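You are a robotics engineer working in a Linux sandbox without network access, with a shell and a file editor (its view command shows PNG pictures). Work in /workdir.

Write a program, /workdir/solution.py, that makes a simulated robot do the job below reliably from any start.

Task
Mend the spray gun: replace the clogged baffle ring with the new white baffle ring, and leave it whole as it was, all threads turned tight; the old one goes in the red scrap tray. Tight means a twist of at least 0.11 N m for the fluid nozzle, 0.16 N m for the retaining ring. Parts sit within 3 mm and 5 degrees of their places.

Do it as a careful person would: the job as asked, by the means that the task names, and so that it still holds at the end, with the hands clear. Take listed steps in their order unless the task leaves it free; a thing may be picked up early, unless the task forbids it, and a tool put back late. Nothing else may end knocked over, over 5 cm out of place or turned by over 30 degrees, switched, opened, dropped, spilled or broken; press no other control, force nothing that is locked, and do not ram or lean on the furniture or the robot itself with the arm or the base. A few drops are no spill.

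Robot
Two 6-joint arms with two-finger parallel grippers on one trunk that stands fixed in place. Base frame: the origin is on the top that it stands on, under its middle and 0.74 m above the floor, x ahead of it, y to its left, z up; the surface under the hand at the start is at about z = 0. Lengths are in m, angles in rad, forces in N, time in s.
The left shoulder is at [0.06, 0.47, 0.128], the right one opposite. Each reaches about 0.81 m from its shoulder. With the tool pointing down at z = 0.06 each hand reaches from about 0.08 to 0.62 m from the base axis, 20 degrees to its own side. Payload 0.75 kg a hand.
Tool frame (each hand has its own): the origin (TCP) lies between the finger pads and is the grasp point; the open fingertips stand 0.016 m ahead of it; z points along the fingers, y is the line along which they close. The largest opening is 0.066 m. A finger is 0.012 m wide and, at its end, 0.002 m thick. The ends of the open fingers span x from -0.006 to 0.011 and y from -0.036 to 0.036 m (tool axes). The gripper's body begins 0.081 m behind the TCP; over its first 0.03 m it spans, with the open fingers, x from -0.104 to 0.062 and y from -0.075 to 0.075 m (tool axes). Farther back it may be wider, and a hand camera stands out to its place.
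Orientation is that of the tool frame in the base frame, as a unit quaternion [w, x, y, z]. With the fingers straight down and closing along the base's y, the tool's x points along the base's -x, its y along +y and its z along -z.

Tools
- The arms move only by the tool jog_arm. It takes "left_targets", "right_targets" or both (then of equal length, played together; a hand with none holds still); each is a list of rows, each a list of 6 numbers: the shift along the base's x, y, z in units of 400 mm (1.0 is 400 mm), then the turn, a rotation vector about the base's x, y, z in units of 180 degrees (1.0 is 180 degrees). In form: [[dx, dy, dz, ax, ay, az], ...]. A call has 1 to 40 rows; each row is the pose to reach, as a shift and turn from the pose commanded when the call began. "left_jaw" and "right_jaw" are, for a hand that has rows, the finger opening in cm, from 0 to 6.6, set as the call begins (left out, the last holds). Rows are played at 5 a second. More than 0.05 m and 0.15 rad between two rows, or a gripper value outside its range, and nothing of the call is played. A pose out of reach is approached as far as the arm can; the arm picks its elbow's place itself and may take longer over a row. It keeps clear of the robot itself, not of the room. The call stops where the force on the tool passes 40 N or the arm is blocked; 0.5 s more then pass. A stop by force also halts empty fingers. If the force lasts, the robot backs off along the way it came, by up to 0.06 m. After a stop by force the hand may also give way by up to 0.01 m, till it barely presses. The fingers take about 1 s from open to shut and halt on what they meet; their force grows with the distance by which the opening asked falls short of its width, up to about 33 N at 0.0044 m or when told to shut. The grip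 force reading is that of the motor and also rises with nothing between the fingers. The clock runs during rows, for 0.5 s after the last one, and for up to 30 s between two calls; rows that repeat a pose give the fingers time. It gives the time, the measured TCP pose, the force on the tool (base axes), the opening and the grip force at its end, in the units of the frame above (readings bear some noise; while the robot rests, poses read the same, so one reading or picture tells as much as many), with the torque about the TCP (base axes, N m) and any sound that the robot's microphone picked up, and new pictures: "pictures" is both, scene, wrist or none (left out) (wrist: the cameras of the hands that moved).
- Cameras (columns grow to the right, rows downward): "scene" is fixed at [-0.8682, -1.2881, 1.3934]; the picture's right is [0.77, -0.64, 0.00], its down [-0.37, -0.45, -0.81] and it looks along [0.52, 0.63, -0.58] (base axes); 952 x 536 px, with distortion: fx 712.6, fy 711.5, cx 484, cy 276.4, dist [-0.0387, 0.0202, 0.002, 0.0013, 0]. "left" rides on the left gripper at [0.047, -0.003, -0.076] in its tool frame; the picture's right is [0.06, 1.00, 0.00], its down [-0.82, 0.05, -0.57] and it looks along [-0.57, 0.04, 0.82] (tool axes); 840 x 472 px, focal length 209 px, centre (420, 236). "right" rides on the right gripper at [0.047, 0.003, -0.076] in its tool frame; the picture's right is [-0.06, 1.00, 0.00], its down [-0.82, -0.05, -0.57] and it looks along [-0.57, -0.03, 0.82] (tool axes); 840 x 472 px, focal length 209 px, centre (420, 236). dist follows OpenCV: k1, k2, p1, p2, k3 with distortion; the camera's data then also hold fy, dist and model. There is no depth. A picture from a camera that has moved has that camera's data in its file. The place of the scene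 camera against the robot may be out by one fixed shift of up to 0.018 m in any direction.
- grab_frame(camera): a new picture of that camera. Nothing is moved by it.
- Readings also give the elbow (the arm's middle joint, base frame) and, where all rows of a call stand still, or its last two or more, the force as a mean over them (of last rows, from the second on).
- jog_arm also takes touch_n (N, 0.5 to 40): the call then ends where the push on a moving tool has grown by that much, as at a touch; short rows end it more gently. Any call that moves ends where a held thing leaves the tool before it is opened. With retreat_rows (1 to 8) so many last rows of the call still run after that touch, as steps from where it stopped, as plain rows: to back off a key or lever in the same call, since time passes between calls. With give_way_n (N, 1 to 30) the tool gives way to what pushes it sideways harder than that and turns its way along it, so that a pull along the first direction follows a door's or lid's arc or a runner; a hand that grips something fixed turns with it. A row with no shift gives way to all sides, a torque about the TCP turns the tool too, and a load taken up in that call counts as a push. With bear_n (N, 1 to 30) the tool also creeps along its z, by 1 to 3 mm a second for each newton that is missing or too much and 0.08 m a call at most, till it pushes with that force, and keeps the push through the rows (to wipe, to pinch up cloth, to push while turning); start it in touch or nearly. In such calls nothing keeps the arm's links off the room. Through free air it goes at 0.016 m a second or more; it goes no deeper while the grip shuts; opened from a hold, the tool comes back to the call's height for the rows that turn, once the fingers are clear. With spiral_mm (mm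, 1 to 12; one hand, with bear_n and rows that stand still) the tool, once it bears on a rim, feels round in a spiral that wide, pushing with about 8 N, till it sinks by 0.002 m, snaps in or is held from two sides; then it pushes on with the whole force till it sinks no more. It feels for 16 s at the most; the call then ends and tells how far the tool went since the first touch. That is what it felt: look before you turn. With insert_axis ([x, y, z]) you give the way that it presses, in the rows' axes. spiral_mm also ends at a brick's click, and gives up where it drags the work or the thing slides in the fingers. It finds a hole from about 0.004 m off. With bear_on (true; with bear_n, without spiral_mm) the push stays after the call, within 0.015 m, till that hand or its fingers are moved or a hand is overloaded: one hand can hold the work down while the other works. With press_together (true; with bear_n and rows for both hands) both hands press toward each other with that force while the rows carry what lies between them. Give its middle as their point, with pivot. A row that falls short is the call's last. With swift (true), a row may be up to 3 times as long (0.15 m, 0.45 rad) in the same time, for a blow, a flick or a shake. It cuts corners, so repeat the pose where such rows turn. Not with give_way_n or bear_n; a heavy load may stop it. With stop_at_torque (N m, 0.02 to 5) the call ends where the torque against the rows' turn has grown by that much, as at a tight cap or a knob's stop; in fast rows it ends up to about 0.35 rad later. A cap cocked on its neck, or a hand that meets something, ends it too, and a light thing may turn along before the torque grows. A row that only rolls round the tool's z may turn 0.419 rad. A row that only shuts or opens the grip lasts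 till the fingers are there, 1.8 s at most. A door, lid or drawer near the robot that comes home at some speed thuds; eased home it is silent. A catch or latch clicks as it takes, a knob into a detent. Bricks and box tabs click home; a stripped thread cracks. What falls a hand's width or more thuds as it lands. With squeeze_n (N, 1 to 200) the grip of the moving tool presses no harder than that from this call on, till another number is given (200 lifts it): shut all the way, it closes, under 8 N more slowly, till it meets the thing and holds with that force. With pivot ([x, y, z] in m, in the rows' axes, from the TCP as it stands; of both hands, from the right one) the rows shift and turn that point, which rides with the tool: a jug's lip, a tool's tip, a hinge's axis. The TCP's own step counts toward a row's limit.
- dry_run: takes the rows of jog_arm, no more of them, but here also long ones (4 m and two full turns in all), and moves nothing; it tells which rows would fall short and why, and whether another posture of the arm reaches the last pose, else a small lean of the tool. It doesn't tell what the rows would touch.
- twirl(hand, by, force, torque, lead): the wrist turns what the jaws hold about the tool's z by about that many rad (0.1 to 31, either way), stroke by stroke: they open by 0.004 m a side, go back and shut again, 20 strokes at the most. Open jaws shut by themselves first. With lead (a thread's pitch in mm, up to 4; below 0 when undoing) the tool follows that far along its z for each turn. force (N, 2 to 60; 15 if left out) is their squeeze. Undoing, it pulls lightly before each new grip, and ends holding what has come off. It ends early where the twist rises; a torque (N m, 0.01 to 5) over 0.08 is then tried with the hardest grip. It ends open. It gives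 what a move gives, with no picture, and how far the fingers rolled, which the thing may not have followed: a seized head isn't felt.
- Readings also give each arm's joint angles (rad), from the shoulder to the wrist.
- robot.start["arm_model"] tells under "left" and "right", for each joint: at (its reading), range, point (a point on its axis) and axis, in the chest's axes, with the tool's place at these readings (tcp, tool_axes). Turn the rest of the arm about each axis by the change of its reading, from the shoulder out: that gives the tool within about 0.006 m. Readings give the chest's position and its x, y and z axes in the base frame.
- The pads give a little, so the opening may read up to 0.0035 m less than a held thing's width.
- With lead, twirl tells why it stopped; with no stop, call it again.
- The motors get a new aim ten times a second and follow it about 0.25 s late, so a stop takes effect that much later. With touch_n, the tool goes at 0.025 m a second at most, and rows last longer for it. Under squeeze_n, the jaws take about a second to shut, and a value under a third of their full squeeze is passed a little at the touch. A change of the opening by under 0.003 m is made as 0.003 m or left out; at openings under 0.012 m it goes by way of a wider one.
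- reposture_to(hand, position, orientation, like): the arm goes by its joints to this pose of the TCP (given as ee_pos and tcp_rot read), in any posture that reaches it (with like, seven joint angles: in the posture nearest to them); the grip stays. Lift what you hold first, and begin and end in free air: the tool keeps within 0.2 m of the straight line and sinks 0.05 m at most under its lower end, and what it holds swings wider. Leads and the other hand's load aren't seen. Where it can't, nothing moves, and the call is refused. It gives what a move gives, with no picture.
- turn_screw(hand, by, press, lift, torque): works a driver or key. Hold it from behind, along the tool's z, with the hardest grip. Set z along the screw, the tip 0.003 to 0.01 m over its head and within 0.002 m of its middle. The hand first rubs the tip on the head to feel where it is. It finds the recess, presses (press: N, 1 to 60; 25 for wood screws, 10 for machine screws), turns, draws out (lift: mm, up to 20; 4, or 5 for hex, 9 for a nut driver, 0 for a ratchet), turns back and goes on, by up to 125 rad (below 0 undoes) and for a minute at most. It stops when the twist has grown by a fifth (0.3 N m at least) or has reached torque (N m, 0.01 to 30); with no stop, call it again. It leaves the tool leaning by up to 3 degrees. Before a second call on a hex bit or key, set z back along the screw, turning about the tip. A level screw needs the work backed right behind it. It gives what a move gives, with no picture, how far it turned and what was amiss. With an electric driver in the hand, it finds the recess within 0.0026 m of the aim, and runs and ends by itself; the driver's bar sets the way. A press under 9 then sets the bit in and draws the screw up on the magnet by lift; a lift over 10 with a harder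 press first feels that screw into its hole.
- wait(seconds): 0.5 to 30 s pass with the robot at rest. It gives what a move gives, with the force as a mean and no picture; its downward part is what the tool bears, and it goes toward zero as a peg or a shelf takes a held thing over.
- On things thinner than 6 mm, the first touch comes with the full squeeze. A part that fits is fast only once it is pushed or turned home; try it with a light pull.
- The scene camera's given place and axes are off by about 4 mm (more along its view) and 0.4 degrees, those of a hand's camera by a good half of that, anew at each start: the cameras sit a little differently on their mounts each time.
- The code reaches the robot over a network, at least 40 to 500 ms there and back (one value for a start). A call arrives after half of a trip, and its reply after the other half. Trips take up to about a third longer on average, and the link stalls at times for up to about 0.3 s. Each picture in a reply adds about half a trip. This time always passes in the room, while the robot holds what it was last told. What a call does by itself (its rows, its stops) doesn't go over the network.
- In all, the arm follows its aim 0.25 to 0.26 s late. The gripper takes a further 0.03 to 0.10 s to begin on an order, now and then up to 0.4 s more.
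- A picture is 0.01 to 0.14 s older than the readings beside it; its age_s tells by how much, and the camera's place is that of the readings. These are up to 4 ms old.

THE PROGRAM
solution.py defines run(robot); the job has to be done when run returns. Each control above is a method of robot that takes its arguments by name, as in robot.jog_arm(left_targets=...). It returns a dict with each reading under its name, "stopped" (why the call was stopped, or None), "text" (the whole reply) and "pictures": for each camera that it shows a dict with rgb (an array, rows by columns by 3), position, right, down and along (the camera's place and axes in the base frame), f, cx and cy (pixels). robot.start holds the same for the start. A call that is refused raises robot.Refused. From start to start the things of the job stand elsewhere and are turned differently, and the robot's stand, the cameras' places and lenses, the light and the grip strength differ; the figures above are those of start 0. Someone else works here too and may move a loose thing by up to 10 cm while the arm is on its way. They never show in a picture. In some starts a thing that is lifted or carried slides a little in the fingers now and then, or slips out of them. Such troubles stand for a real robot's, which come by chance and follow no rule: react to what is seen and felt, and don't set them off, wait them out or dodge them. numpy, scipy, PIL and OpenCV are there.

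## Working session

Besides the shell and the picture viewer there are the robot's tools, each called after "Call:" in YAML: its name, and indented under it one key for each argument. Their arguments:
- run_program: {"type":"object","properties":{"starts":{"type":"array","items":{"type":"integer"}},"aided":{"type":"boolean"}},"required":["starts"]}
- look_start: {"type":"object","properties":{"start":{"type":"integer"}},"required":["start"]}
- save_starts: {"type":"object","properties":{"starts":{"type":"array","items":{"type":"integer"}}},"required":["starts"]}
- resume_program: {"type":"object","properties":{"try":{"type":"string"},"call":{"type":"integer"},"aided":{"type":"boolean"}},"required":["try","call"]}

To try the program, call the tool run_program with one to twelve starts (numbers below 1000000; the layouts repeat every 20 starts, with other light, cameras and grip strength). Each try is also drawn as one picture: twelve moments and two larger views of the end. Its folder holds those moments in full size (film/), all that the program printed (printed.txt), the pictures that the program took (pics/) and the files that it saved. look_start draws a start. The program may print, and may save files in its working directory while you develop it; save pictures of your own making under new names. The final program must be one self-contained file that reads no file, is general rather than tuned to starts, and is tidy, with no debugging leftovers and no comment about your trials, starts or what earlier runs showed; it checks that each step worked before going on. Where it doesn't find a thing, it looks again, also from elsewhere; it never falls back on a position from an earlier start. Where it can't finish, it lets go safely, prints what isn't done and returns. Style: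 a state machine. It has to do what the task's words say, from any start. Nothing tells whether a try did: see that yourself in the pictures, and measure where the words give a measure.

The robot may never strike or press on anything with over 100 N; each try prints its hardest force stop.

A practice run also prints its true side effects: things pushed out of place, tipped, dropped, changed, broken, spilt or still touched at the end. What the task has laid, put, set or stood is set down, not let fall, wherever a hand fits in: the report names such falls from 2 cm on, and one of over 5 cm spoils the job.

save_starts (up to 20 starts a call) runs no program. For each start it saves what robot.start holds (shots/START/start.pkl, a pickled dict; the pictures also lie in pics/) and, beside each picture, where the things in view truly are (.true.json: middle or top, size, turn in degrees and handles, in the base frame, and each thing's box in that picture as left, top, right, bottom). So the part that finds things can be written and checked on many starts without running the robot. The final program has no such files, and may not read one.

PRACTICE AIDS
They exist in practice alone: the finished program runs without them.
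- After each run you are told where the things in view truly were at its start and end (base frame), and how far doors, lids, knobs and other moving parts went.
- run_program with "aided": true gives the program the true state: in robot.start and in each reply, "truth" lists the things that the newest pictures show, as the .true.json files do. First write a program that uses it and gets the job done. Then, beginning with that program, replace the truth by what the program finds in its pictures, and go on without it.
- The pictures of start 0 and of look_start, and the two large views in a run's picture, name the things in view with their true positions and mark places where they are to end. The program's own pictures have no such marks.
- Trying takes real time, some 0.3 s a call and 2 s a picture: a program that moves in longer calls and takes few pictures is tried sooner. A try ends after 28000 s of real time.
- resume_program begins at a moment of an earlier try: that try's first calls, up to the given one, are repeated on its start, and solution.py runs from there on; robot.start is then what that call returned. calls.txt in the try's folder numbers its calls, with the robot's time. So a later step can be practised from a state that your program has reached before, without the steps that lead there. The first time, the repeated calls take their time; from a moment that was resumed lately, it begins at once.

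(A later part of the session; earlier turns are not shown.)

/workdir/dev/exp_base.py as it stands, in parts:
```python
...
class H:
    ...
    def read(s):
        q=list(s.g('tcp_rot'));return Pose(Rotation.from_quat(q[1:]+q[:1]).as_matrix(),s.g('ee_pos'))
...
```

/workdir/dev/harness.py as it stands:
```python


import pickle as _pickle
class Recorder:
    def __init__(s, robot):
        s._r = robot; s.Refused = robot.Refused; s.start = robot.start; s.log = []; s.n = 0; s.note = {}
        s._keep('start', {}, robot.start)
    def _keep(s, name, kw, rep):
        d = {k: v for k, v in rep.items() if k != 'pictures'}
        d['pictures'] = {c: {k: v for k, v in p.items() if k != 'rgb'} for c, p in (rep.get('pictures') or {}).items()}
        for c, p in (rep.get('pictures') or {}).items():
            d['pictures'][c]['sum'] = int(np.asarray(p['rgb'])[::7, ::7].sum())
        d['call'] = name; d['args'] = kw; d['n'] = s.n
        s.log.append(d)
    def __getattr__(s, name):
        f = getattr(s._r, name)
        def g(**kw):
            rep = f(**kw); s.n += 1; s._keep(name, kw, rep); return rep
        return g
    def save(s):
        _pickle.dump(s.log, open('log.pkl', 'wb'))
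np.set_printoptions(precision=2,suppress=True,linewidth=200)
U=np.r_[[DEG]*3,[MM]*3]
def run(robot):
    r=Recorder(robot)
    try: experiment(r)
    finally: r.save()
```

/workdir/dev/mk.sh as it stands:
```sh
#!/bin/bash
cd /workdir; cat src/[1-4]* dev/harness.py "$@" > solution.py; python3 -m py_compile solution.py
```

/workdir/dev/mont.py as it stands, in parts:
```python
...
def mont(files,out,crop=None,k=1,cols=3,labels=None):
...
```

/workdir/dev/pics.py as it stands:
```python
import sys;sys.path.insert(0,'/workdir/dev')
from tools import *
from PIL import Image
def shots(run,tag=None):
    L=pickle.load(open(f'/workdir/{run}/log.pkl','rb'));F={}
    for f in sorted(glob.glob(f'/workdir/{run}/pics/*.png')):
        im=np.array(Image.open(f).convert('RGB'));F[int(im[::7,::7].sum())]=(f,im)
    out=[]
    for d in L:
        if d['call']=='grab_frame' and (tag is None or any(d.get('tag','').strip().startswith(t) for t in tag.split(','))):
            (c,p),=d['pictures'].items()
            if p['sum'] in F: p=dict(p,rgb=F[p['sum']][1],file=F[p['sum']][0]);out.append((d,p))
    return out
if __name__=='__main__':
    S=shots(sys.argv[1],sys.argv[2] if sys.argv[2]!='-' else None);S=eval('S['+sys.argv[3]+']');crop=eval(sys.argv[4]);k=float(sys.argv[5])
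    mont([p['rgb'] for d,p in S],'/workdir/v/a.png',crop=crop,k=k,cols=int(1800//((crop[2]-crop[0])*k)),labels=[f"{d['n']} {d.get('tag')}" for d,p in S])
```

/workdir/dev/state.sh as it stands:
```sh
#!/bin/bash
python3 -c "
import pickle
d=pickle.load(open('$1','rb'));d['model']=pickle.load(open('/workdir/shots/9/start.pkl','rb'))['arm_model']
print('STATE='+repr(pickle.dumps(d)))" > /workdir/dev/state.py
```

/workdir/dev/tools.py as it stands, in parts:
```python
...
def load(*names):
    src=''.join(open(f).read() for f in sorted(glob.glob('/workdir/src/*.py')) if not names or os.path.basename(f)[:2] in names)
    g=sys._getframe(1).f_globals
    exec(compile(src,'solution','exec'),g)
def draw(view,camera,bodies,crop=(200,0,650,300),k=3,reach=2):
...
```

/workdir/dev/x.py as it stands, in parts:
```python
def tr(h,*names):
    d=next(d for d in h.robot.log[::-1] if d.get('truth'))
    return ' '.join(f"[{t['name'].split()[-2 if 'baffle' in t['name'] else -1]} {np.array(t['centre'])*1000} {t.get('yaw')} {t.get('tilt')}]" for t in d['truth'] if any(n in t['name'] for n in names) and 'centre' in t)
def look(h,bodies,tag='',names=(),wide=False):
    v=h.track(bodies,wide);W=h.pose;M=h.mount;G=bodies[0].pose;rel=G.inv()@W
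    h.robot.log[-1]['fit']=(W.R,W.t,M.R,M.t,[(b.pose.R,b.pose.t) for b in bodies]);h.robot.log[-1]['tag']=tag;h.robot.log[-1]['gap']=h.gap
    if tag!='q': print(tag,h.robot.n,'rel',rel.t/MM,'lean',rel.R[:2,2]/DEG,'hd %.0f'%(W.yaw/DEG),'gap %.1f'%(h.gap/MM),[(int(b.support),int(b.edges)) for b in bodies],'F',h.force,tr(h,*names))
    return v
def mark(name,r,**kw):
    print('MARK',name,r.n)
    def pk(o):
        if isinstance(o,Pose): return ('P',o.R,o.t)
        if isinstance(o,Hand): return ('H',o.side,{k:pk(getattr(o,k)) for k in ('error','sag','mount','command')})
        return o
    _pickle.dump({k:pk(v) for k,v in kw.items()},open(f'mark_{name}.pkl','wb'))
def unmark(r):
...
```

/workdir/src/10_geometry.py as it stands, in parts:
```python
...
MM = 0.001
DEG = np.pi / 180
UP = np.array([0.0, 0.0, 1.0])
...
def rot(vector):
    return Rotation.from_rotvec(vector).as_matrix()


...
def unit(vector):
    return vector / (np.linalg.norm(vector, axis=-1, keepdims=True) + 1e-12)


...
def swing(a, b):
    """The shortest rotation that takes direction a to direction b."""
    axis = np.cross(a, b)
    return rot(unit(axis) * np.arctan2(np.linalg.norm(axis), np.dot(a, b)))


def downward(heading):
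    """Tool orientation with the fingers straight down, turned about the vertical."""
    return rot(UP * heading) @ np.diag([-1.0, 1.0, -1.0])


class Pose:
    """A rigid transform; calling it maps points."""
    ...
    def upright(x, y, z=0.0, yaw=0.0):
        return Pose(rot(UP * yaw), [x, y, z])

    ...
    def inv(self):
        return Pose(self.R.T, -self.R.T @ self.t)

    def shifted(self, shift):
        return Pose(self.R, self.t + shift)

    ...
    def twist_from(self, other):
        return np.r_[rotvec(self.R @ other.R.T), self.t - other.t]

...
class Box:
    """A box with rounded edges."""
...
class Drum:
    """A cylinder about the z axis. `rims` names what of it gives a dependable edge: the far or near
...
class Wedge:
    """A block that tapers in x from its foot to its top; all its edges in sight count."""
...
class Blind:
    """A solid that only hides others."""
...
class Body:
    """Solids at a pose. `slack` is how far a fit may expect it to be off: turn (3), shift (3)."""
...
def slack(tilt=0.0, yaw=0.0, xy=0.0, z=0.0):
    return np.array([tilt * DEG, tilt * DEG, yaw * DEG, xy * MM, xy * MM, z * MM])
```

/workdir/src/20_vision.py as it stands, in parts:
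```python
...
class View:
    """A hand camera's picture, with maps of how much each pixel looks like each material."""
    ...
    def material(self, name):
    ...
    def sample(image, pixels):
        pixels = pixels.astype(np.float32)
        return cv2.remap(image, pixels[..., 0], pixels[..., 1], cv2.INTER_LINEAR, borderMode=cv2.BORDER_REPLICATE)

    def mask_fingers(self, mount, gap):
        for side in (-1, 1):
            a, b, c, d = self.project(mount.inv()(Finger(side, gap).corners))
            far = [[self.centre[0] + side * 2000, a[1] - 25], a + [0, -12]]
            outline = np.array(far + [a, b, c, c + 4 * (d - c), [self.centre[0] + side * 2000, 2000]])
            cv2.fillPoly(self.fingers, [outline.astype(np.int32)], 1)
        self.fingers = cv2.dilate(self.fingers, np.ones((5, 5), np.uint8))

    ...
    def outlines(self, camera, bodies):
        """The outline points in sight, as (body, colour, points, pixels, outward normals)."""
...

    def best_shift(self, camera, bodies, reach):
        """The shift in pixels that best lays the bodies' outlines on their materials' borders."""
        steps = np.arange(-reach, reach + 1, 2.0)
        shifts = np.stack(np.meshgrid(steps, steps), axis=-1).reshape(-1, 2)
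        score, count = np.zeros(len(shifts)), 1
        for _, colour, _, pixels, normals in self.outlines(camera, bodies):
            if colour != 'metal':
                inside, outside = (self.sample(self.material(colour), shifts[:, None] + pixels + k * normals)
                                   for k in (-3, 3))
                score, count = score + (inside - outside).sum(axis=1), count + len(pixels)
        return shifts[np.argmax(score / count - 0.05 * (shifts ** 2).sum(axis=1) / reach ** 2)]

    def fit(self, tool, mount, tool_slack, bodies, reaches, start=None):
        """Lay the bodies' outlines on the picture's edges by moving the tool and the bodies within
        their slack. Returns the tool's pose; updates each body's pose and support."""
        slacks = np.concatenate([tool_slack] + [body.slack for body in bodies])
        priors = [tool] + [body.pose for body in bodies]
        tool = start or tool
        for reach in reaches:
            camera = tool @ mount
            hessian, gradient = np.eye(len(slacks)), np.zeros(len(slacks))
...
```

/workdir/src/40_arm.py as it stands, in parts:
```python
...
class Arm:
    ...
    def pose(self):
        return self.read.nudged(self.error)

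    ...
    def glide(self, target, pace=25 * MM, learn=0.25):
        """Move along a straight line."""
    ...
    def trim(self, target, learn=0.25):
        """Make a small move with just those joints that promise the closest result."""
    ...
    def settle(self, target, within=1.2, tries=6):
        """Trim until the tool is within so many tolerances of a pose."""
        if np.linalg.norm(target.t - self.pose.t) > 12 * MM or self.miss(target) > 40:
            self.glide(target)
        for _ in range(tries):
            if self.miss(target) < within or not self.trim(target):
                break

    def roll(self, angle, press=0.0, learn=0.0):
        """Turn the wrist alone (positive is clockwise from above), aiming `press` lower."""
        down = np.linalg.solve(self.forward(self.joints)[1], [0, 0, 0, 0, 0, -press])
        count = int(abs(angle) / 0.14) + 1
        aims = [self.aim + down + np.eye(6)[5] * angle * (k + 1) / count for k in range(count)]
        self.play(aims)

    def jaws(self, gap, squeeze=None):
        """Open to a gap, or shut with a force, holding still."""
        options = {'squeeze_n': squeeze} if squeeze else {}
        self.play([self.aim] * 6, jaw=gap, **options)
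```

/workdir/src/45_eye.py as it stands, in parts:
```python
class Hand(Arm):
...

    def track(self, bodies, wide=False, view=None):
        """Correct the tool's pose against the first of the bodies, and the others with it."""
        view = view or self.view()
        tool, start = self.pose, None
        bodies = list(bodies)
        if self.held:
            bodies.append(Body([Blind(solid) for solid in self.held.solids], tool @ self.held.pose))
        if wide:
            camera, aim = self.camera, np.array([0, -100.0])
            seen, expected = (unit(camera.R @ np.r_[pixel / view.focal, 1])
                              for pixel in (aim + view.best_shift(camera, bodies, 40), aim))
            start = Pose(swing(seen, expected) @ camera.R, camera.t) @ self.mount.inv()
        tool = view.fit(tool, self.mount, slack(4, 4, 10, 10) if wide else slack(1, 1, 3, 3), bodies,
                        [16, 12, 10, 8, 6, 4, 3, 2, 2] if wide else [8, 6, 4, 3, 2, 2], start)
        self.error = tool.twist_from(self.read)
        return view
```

View /workdir/v/a.png

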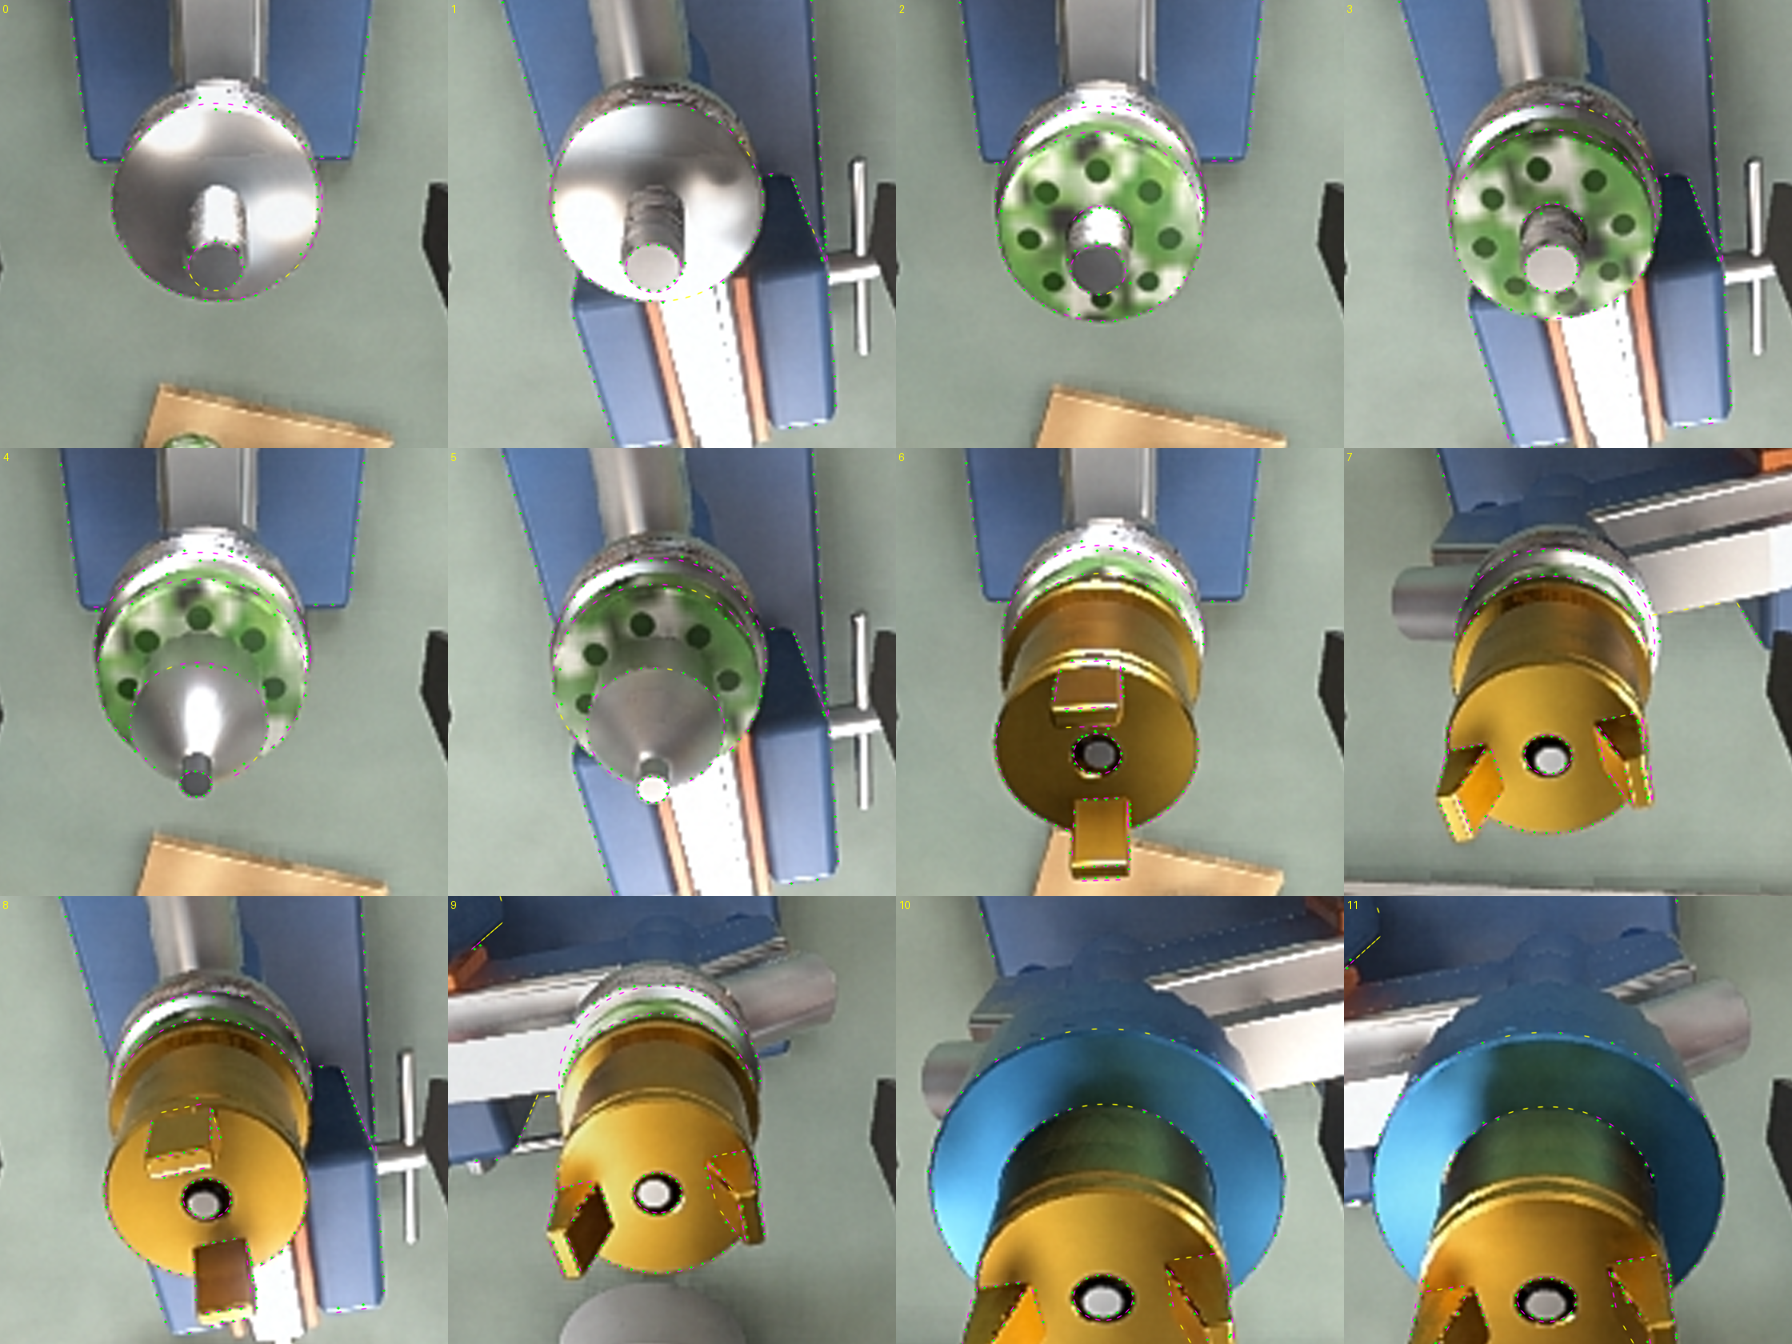

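```bash
cd /workdir; cat > src/30_models.py <<'E'


# ------------------------------------------------------------------ things
# The gun's frame stands on the bench under the spray axis, with x away from the grip.
# A part's frame is at the middle of its underside.

GUN = [Box((-129.2, 39.7), (-50, 50), (0, 8), 'vice', 3),
       Box((-112, -50.6), (14.8, 37.8), (8, 82.3), 'vice', 3), Box((-112, -50.6), (-14.8, -37.8), (8, 82.3), 'vice', 3),
       Box((-114, -49), (-15, 15), (60, 85)), Box((-150, 0), (-11, 11), (60, 90)), Box((-90, 0), (-8, 8), (100, 112)),
       Box((0, 40), (-10, 10), (40, 125)), Box((-112, -52), (-66, -58), (45, 55)), Drum(14, (12, 130)),
       Drum(17.55, (132, 144.85), 'metal'), Drum(4.5, (145, 162)), Drum(3.9, (160, 165), 'metal', count=16)]
BOARD = [Box((-110, 110), (-60, 60), (0, 8), 'wood', spacing=8)]
TRAY = [Box((-65, 65), (-50, 50), (0, 28), 'red', 3)]
MOUNTS = {'right': Pose(rot([-0.4683, -0.4975, 1.5752]), [0.0479, 0.003, -0.076]),
          'left': Pose(rot([-0.4903, -0.4607, 1.4596]), [0.0479, -0.003, -0.076])}


class Part:
    """A part of the gun's head. In millimetres: its height; its width between the pads; how far
    the fingertips stay above its underside; and the heights of that underside on the gun where it
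    is home, where it rests before it is screwed on, and where it first meets its guide."""

    def __init__(self, name, colour, solids, height, width, tip, home, rest, entry, spot=None):
        self.name, self.colour, self.solids, self.spot = name, colour, solids, spot
        self.height, self.width, self.tip, self.home, self.rest, self.entry = (
            np.array([height, width, tip, home, rest, entry]) * MM)

    def grasp(self, lean=0.0, across=4 * MM):
        """The tool's pose in the part's frame; the part's axis crosses the pads at x = `across`."""
        R = rot([0, -lean, 0]) @ downward(0)
        height = self.tip + 5 * MM * np.cos(lean) + (9.3 * MM - across) * np.sin(lean)
        return Pose(R, UP * height - R @ [across, 0, 11 * MM])


RING = Part('retaining ring', 'ring', [Drum(22.55, (0, 24), 'ring'), Drum(13.8, (23, 24), 'ring', 'bore')],
            24, 45.3, 5, 137, 142, 180, 82)
CAP = Part('air cap', 'brass',
           [Drum(15.7, (0, 2.5), 'brass', 'bottom'), Drum(13.25, (2, 26.7), 'brass', 'far'),
            Drum(3.1, (26, 26.7), 'metal', 'bore', 16), Wedge((7.1, 13.1), (10.15, 12.5), (-3.6, 3.6), (26.7, 37.4)),
            Wedge((-7.1, -13.1), (-10.15, -12.5), (-3.6, 3.6), (26.7, 37.4))],
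           26.7, 27.5, 10, 153.3, 153.3, 181, 33)
NOZZLE = Part('fluid nozzle', 'steel',
              [Drum(9.45, (0, 13.2), 'metal', 'far near bottom', 32), Drum(6, (13, 18)),
               Drum(1.9, (20, 27.5), 'metal', count=16)], 20, 18.5, 3, 153.3, 159, 165, -20)
OLD_BAFFLE = Part('clogged baffle ring', 'green', [Drum(16, (0, 8.2), 'metal'), Drum(4.9, (7, 8.2), 'metal', 'bore', 20)],
                  8.2, 31.9, 2, 145, 145, 165)
NEW_BAFFLE = Part('white baffle ring', 'white', [Drum(16, (0, 8.2), 'metal'), Drum(4.9, (7, 8.2), 'metal', 'bore', 20)],
                  8.2, 31.9, 2, 145, 145, 165)
E
python3 - <<'E'
s=open('/workdir/src/20_vision.py').read()
old=s[s.index("    def best_shift"):s.index("    def fit(")]
new='''    def best_shift(self, camera, bodies, reach, step=2.0):
        """The shift in pixels that best lays the bodies' outlines on the picture's edges."""
        steps = np.arange(-reach, reach + 1, step)
        shifts = np.stack(np.meshgrid(steps, steps), axis=-1).reshape(-1, 2)
        score, count = np.zeros(len(shifts)), 1
        for _, colour, _, pixels, normals in self.outlines(camera, bodies):
            image, span = (self.image, 1) if colour == 'metal' else (self.material(colour), 3)
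            drop = np.subtract(*(self.sample(image, shifts[:, None] + pixels + k * normals) for k in (-span, span)))
            if colour == 'metal':
                drop = np.linalg.norm(drop, axis=2)
                drop = drop / (drop + 20) / step
            score, count = score + drop.sum(axis=1), count + len(pixels)
        return shifts[np.argmax(score / count - 0.05 * (shifts ** 2).sum(axis=1) / reach ** 2)]

'''
open('/workdir/src/20_vision.py','w').write(s.replace(old,new))
s=open('/workdir/src/45_eye.py').read()
old=s[s.index("    def track"):]
new='''    def feel(self, view):
        """Measure how the held part sits between the fingers."""
        self.held.slack = np.r_[0, 1 * DEG, 1 * DEG, 1.5 * MM, 0.3 * MM, 1 * MM]
        view.fit(Pose(), self.mount, slack(), [self.held], [4, 4, 3, 2, 2])

    def track(self, bodies, wide=False, view=None, fine=False):
        """Correct the tool's pose against the first of the bodies, and the others with it."""
        view = view or self.view()
        tool, start = self.pose, None
        bodies = list(bodies)
        if self.held:
            self.feel(view)
            bodies.append(Body([Blind(solid) for solid in self.held.solids], tool @ self.held.pose))
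        if wide:
            camera, aim = self.camera, np.array([0, -100.0])
            seen, expected = (unit(camera.R @ np.r_[pixel / view.focal, 1])
                              for pixel in (aim + view.best_shift(camera, bodies, 40), aim))
            start = Pose(swing(seen, expected) @ camera.R, camera.t) @ self.mount.inv()
        tool = view.fit(tool, self.mount, slack(4, 4, 10, 10) if wide else slack(.15, .3, 1, 1) if fine else slack(1, 1, 3, 3), bodies,
                        [16, 12, 10, 8, 6, 4, 3, 2, 2] if wide else [8, 6, 4, 3, 2, 2], start)
        self.error = tool.twist_from(self.read)
        return view
'''
open('/workdir/src/45_eye.py','w').write(s.replace(old,new))
E
cat >> dev/x.py <<'E'
def rep(h,tag,G,names=()):
    s=''
    if h.held:
        p=G.inv()@h.pose@h.held.pose;s=f'part {p.t/MM} tilt {p.R[:2,2]/DEG} held {h.held.pose.t/MM} {h.held.pose.R[0,2]/DEG:.1f} {int(h.held.support)}/{int(h.held.edges)}'
        h.robot.log[-1]['held']=(h.held.pose.R,h.held.pose.t)
    print(tag,h.robot.n,s,'gap %.1f'%(h.gap/MM),'F',h.force.round(),tr(h,*names))
def see(h,B,tag,names=(),**kw):
    h.track(B,**kw);W=h.pose;M=h.mount
    h.robot.log[-1].update(fit=(W.R,W.t,M.R,M.t,[(b.pose.R,b.pose.t) for b in B]),tag=tag,gap=h.gap)
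    rep(h,tag+str([int(b.support) for b in B]),B[0].pose,names)
def pick(h,board,part,body,a,names,squeeze=15):
    B=[board,body];g=lambda dz:Pose.upright(*body.pose.t+UP*dz*MM,a)@part.grasp()
    h.roll(h.joints[0]-a-h.joints[5]);h.glide(g(70));see(h,[board],'over',wide=True)
    h.settle(g(30),3);see(h,B,'near');h.jaws(part.width+.014);h.settle(g(12),2);see(h,B,'near');print('  at',board.pose.inv()(body.pose.t)/MM)
    h.settle(g(0));see(h,B,'at');h.settle(g(0));h.jaws(0,squeeze)
    yaw=body.pose.yaw if part is CAP else a
    h.held=Body(part.solids,h.pose.inv()@Pose.upright(*body.pose.t,yaw));h.held.pose.t[1]=0;see(h,[board],'shut',names)
    T=h.pose
    for z in (4,8,12): h.trim(T.shifted(UP*z*MM));see(h,[board],'up',names)
    h.glide(T.shifted(UP*.08));see(h,[board],'up',names)
E
cat > dev/e13.py <<'E'
def experiment(r):
    s=unmark(r);h=s['h'];G=s['G'];P=s['P'];gun=Body(GUN,G);board=Body(BOARD,P);eg=h.error.copy();sg=h.sag.copy()
    h.glide(Pose(downward(0),P([0,0,.24])));h.error=s['eb']
    w=Body(NEW_BAFFLE.solids,P@Pose(t=[-.075,.02,.0145]),slack(0,0,2,.5))
    pick(h,board,NEW_BAFFLE,w,20*DEG,['white'])
    h.glide(Pose(h.pose.R,[*h.pose.t[:2],.23]));eb=h.error.copy();h.error=eg;h.sag=sg
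    a=60*DEG;T=lambda z:Pose.upright(*G([0,0,z*MM]),a)@h.held.pose.inv()
    h.glide(T(205));see(h,[gun],'gun',['white'],wide=True)
    for z in (185,172,168,168): h.settle(T(z));see(h,[gun],'hover',['white'],fine=z<180)
    mark('hoverw',r,h=h,L=s['L'],G=G,P=P,eb=eb,held=h.held.pose)
    for z in (164,160,156,151,147,144): h.trim(T(z),0);see(h,[gun],f'ins{z}',['white'],fine=True)
    h.jaws(.046);h.held=None;see(h,[gun],'rel',['white','vice']);h.glide(h.pose.shifted(UP*.05));see(h,[gun],'rel',['white','vice'])
    mark('white',r,h=h,L=s['L'],G=G,P=P,eb=eb)
E
dev/state.sh runs/017_start9/mark_bare.pkl; dev/mk.sh dev/x.py dev/state.py dev/e13.py; grep -n "^45[0-9] \|^45[0-9]:" runs/017_start9/calls.txt | cut -c1-150
```

```text
450:450 706.1 s grab_frame
451:451 712.2 s jog_arm
452:452 714.2 s jog_arm
453:453 714.2 s grab_frame
454:454 718.5 s jog_arm
455:455 720.7 s jog_arm
456:456 720.7 s grab_frame
457:457 723.0 s jog_arm
458:458 723.0 s grab_frame
459:459 727.5 s jog_arm
```

Call:
resume_program:
  try: "017_start9"
  call: 453
  aided: true

```text
start 9: the program ran to its end; ended at 789 s after 63 calls; force stops 0; side effects: none; picture: runs/018_start9/film.png
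truly, at the start (base frame, m): spray gun vice middle [0.196, 0.033, 0.083], turned -83.0 degrees; white baffle ring middle [0.27, -0.223, 0.019], turned -99.0 degrees; brass air cap middle [0.21, -0.021, 0.173], turned -83.0 degrees; fluid nozzle middle [0.21, -0.021, 0.167], turned -83.0 degrees; retaining ring middle [0.21, -0.021, 0.149], turned -83.0 degrees; red scrap tray inside top [0.232, 0.271, 0.004], turned -106.0 degrees; spray gun leaflet middle [0.496, -0.059, 0.133], turned -97.0 degrees; gun parts board middle [0.238, -0.293, 0.011], turned -99.0 degrees; red scrap tray middle [0.232, 0.271, 0.014], turned -106.0 degrees
truly, at the end (base frame, m): spray gun vice middle [0.196, 0.033, 0.083], turned -83.0 degrees; white baffle ring middle [0.21, -0.022, 0.15], turned -59.0 degrees; brass air cap middle [0.236, -0.309, 0.027], turned -6.0 degrees; fluid nozzle middle [0.22, -0.259, 0.022], turned -17.0 degrees; retaining ring middle [0.229, -0.361, 0.02], turned 42.0 degrees; clogged baffle ring middle [0.216, -0.215, 0.013], turned 0.0 degrees; red scrap tray inside top [0.232, 0.271, 0.004], turned -106.0 degrees; spray gun leaflet middle [0.496, -0.059, 0.133], turned -97.0 degrees; red scrap tray middle [0.232, 0.271, 0.014], turned -106.0 degrees; gun parts board middle [0.239, -0.293, 0.011], turned -99.0 degrees
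3 ] held [ 4.42  0.26 16.4 ] -0.7 53/55 gap 32.2 F [-1. -1. -2.] [baffle [ 272. -222.   23.] -99.0 1]
up[36] 26 part [-76.1   19.81  25.59] tilt [ 0.66 -0.17] held [ 4.44  0.34 16.37] -0.9 52/54 gap 32.2 F [3. 4. 1.] [baffle [ 271. -221.   27.] -99.0 1]
up[37] 28 part [-75.06  20.27  29.44] tilt [ 0.74 -0.29] held [ 4.32  0.38 16.55] -1.0 51/54 gap 32.2 F [-0. -0. -2.] [baffle [ 271. -222.   31.] -99.0 1]
up[46] 30 part [-74.73  21.88  97.  ] tilt [-0.04  0.22] held [ 4.36  0.35 16.42] -1.0 48/54 gap 32.2 F [-0. -1. -1.] [baffle [ 273. -222.   98.] -100.0 0]
gun[65] 33 part [ -2.64   1.91 203.56] tilt [-1.05  1.23] held [ 4.11  0.2  16.69] -1.4 53/55 gap 32.2 F [-2. -5. -4.] [baffle [209. -21. 207.] -59.0 1]
hover[75] 39 part [  2.34  -0.99 184.53] tilt [ 0.36 -1.19] held [ 4.03  0.12 16.8 ] -1.5 55/55 gap 32.2 F [0. 4. 1.] [baffle [208. -24. 189.] -59.0 2]
hover[76] 43 part [ -0.51  -1.19 173.66] tilt [0.54 0.54] held [ 4.03  0.12 16.79] -1.6 52/55 gap 32.2 F [-1. -2. -3.] [baffle [208. -21. 179.] -59.0 2]
hover[75] 45 part [ -0.37   0.49 170.56] tilt [0.13 0.25] held [ 4.04  0.13 16.8 ] -1.6 50/55 gap 32.2 F [-2. -5. -3.] [baffle [210. -21. 176.] -59.0 1]
hover[71] 47 part [  1.01  -0.09 167.03] tilt [-0.58  0.47] held [ 4.05  0.14 16.8 ] -1.4 53/55 gap 32.2 F [-1. -3. -4.] [baffle [209. -23. 172.] -59.0 1]
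MARK hoverw 47
ins164[72] 49 part [  0.22   0.23 165.52] tilt [-0.51  0.37] held [ 4.    0.15 16.88] -1.3 53/55 gap 32.2 F [-4. -8. -4.] [baffle [210. -22. 170.] -59.0 1]
ins160[73] 51 part [ -0.23   0.5  161.16] tilt [-0.31  0.27] held [ 3.96  0.12 16.97] -1.3 53/55 gap 32.2 F [-1. -5. -2.] [baffle [210. -21. 166.] -59.0 1]
ins156[79] 53 part [ -0.66   0.66 157.02] tilt [-0.37  0.34] held [ 3.95  0.15 16.93] -1.4 52/55 gap 32.2 F [2. 2. 1.] [baffle [210. -21. 162.] -59.0 1]
ins151[75] 55 part [  0.44  -0.12 150.14] tilt [-0.49  0.43] held [ 4.05  0.18 16.88] -1.3 44/55 gap 32.2 F [-1. -4. -5.] [baffle [210. -22. 154.] -59.0 1]
ins147[69] 57 part [  0.45   0.16 148.58] tilt [-0.62  0.58] held [ 4.11  0.13 16.84] -1.3 44/55 gap 32.2 F [-2. -5. -4.] [baffle [210. -22. 153.] -59.0 0]
ins144[72] 59 part [  0.61  -0.26 147.02] tilt [-0.87  0.71] held [ 4.19  0.14 16.78] -1.2 44/55 gap 32.2 F [ -2. -10.  -6.] [baffle [210. -22. 151.] -59.0 0]
rel[84] 61  gap 46.3 F [2. 6. 3.] [vice [196.  33.  83.] -83.0 0] [baffle [210. -22. 150.] -59.0 0]
rel[104] 63  gap 46.3 F [ 3. 11.  4.] [vice [196.  33.  83.] -83.0 0] [baffle [210. -22. 150.] -59.0 0]
MARK white 63
```

```bash
cd /workdir; cat > dev/e14.py <<'E'
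def experiment(r):
    s=unmark(r);h=s['h'];G=s['G'];P=s['P'];gun=Body(GUN,G);board=Body(BOARD,P);eg=h.error.copy();sg=h.sag.copy()
    baf=Body(NEW_BAFFLE.solids,G.shifted(UP*.145),slack(0,0,.3,.3));B=[gun,baf]
    h.glide(Pose(h.pose.R,G([0,0,.23])));h.glide(Pose(h.pose.R,P([0,0,.23])));h.error=s['eb']
    w=Body(NOZZLE.solids,Pose.upright(.22,-.259,.008),slack(0,0,2,.3));N=['nozzle']
    pick(h,board,NOZZLE,w,20*DEG,N)
    h.glide(Pose(h.pose.R,[*h.pose.t[:2],.23]));eb=h.error.copy();h.error=eg;h.sag=sg
    a=60*DEG;T=lambda z:Pose.upright(*G([0,0,z*MM]),a)@h.held.pose.inv()
    h.glide(T(205));see(h,B,'gun',N,wide=True)
    for z in (185,172,168,168): h.settle(T(z));see(h,B,'hover',N,fine=z<180)
    mark('hovern',r,h=h,L=s['L'],G=G,P=P,eb=eb,held=h.held.pose)
    for z in (165,162,159,156): h.trim(T(z),0);see(h,B,f'ins{z}',N,fine=True)
    h.jaws(.032);n=Body(NOZZLE.solids,h.pose@h.held.pose,slack(0,0,.5,1));h.held=None;see(h,B+[n],'rel',N+['vice']);print(G.inv()(n.pose.t)/MM)
    mark('nozon',r,h=h,L=s['L'],G=G,P=P,eb=eb)
E
dev/state.sh runs/018_start9/mark_white.pkl; dev/mk.sh dev/x.py dev/state.py dev/e14.py; tail -1 runs/018_start9/calls.txt
```

```text
516 789.4 s grab_frame
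```

Call:
resume_program:
  try: "018_start9"
  call: 516
  aided: true

```text
start 9: the program ran to its end; ended at 865 s after 60 calls; force stops 0; side effects: none; picture: runs/019_start9/film.png
truly, at the start (base frame, m): spray gun vice middle [0.196, 0.033, 0.083], turned -83.0 degrees; white baffle ring middle [0.27, -0.223, 0.019], turned -99.0 degrees; brass air cap middle [0.21, -0.021, 0.173], turned -83.0 degrees; fluid nozzle middle [0.21, -0.021, 0.167], turned -83.0 degrees; retaining ring middle [0.21, -0.021, 0.149], turned -83.0 degrees; red scrap tray inside top [0.232, 0.271, 0.004], turned -106.0 degrees; spray gun leaflet middle [0.496, -0.059, 0.133], turned -97.0 degrees; gun parts board middle [0.238, -0.293, 0.011], turned -99.0 degrees; red scrap tray middle [0.232, 0.271, 0.014], turned -106.0 degrees
truly, at the end (base frame, m): spray gun vice middle [0.196, 0.033, 0.083], turned -83.0 degrees; white baffle ring middle [0.21, -0.022, 0.15], turned -59.0 degrees; brass air cap middle [0.236, -0.309, 0.027], turned -6.0 degrees; fluid nozzle middle [0.21, -0.021, 0.172], turned 15.0 degrees; retaining ring middle [0.229, -0.361, 0.02], turned 42.0 degrees; clogged baffle ring middle [0.216, -0.215, 0.013], turned 0.0 degrees; red scrap tray inside top [0.232, 0.271, 0.004], turned -106.0 degrees; spray gun leaflet middle [0.496, -0.059, 0.133], turned -97.0 degrees; gun parts board middle [0.239, -0.293, 0.011], turned -99.0 degrees; red scrap tray middle [0.232, 0.271, 0.014], turned -106.0 degrees
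 3.  2. -2.] 
near[50, 23] 8  gap 46.3 F [-1.  0. -3.] 
near[39, 19] 12  gap 32.9 F [ 2.  2. -3.] 
  at [-31.28 -28.64   7.84]
at[38, 18] 19  gap 32.9 F [ 1. -0. -3.] 
shut[33] 24 part [-32.13 -28.23   7.45] tilt [-0.42 -0.33] held [ 3.25 -0.1  19.93] 1.0 16/43 gap 18.7 F [ 0. -0. -1.] [nozzle [ 219. -255.   22.] -19.0 0]
up[33] 26 part [-32.28 -27.93  12.52] tilt [-0.2  -0.61] held [ 3.03 -0.04 19.79] 1.2 13/42 gap 18.7 F [ 2.  4. -2.] [nozzle [ 219. -256.   27.] -19.0 0]
up[34] 28 part [-32.79 -28.06  17.04] tilt [ 0.15 -0.94] held [ 3.28 -0.03 19.49] 1.1 14/43 gap 18.7 F [-1. -1. -0.] [nozzle [ 219. -256.   31.] -19.0 1]
up[35] 30 part [-31.64 -27.78  19.88] tilt [ 0.3  -1.11] held [ 3.59 -0.02 19.15] 1.0 14/43 gap 18.7 F [ 0. -1. -0.] [nozzle [ 219. -257.   34.] -19.0 1]
up[60] 32 part [-31.52 -29.3   87.84] tilt [-0.23 -0.63] held [ 4.1   0.04 18.69] 1.0 12/42 gap 18.7 F [-1. -2. -0.] [nozzle [ 219. -256.  101.] -19.0 0]
gun[45, 15] 35 part [ -1.43   6.4  208.41] tilt [-0.01  1.52] held [ 4.29  0.03 18.63] 1.8 23/43 gap 18.7 F [-2. -6. -5.] [nozzle [210. -20. 222.] 21.0 1]
hover[58, 18] 40 part [  0.5   -3.15 185.39] tilt [-0.37 -0.78] held [ 4.99  0.07 17.93] 1.5 26/43 gap 18.7 F [2. 6. 2.] [nozzle [204. -22. 199.] 21.0 2]
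hover[58, 22] 43 part [ -0.7   -0.16 171.07] tilt [0.55 0.17] held [ 4.8 -0.  17.9] 1.8 24/42 gap 18.7 F [-0.  1. -1.] [nozzle [207. -21. 187.] 21.0 2]
hover[57, 21] 46 part [  0.97  -1.02 169.2 ] tilt [-0.69  0.87] held [ 6.09  0.15 16.78] 0.8 24/42 gap 18.7 F [-0. -2. -2.] [nozzle [208. -22. 183.] 21.0 1]
hover[56, 22] 50 part [  1.    -0.31 169.74] tilt [-0.89  0.91] held [ 6.81  0.21 15.91] 0.3 26/40 gap 18.7 F [1. 1. 0.] [nozzle [209. -21. 184.] 21.0 1]
MARK hovern 50
ins165[54, 22] 52 part [  0.44  -0.44 165.26] tilt [-0.34  0.87] held [ 7.62  0.26 14.97] -0.4 25/40 gap 18.7 F [2. 6. 1.] [nozzle [209. -20. 178.] 21.0 2]
ins162[57, 22] 54 part [  0.9   -0.15 165.41] tilt [-0.44  0.77] held [ 7.59  0.31 14.73] -0.4 25/40 gap 18.7 F [-2. -4. -2.] [nozzle [209. -20. 178.] 21.0 2]
ins159[56, 20] 56 part [  0.38   0.89 160.76] tilt [-0.57  0.63] held [ 6.98  0.34 13.9 ] -0.5 17/39 gap 18.5 F [3. 7. 4.] [nozzle [210. -20. 173.] 15.0 5]
ins156[57, 19] 58 part [ -0.32   1.14 160.36] tilt [ 1.43 -0.67] held [ 6.08  0.41 13.94] 1.3 21/40 gap 18.5 F [ 1. -2.  1.] [nozzle [210. -21. 172.] 15.0 0]
rel[67, 19, 24] 60  gap 31.7 F [2. 6. 3.] [vice [196.  33.  83.] -83.0 0] [nozzle [210. -21. 172.] 15.0 0]
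[ -1.21   1.58 160.65]
MARK nozon 60
```

```bash
cd /workdir; cat > dev/ovh.py <<'E'
import sys;sys.path.insert(0,'/workdir/dev')
from pics import *
load('10','20','30')
S=eval("shots(sys.argv[1],None if sys.argv[2]=='-' else sys.argv[2])["+sys.argv[3]+"]");part=eval(sys.argv[4])
ims=[];lab=[]
for d,p in S:
    v=View(p);M=Pose(*d['fit'][2:4]);v.mask_fingers(M,d['gap'])
    ims.append(draw(v,M,[Body(part.solids,Pose(*d['held']))] if 'held' in d else [],crop=eval(sys.argv[5]),k=5));lab.append(f"{d['n']} {d['tag']}")
mont(ims,'v/a.png',cols=4,labels=lab)
E
python3 dev/ovh.py runs/019_start9 shut,up,gun,hover,ins 0:14:1 NOZZLE 375,160,465,250
```

```text
(no output)
```

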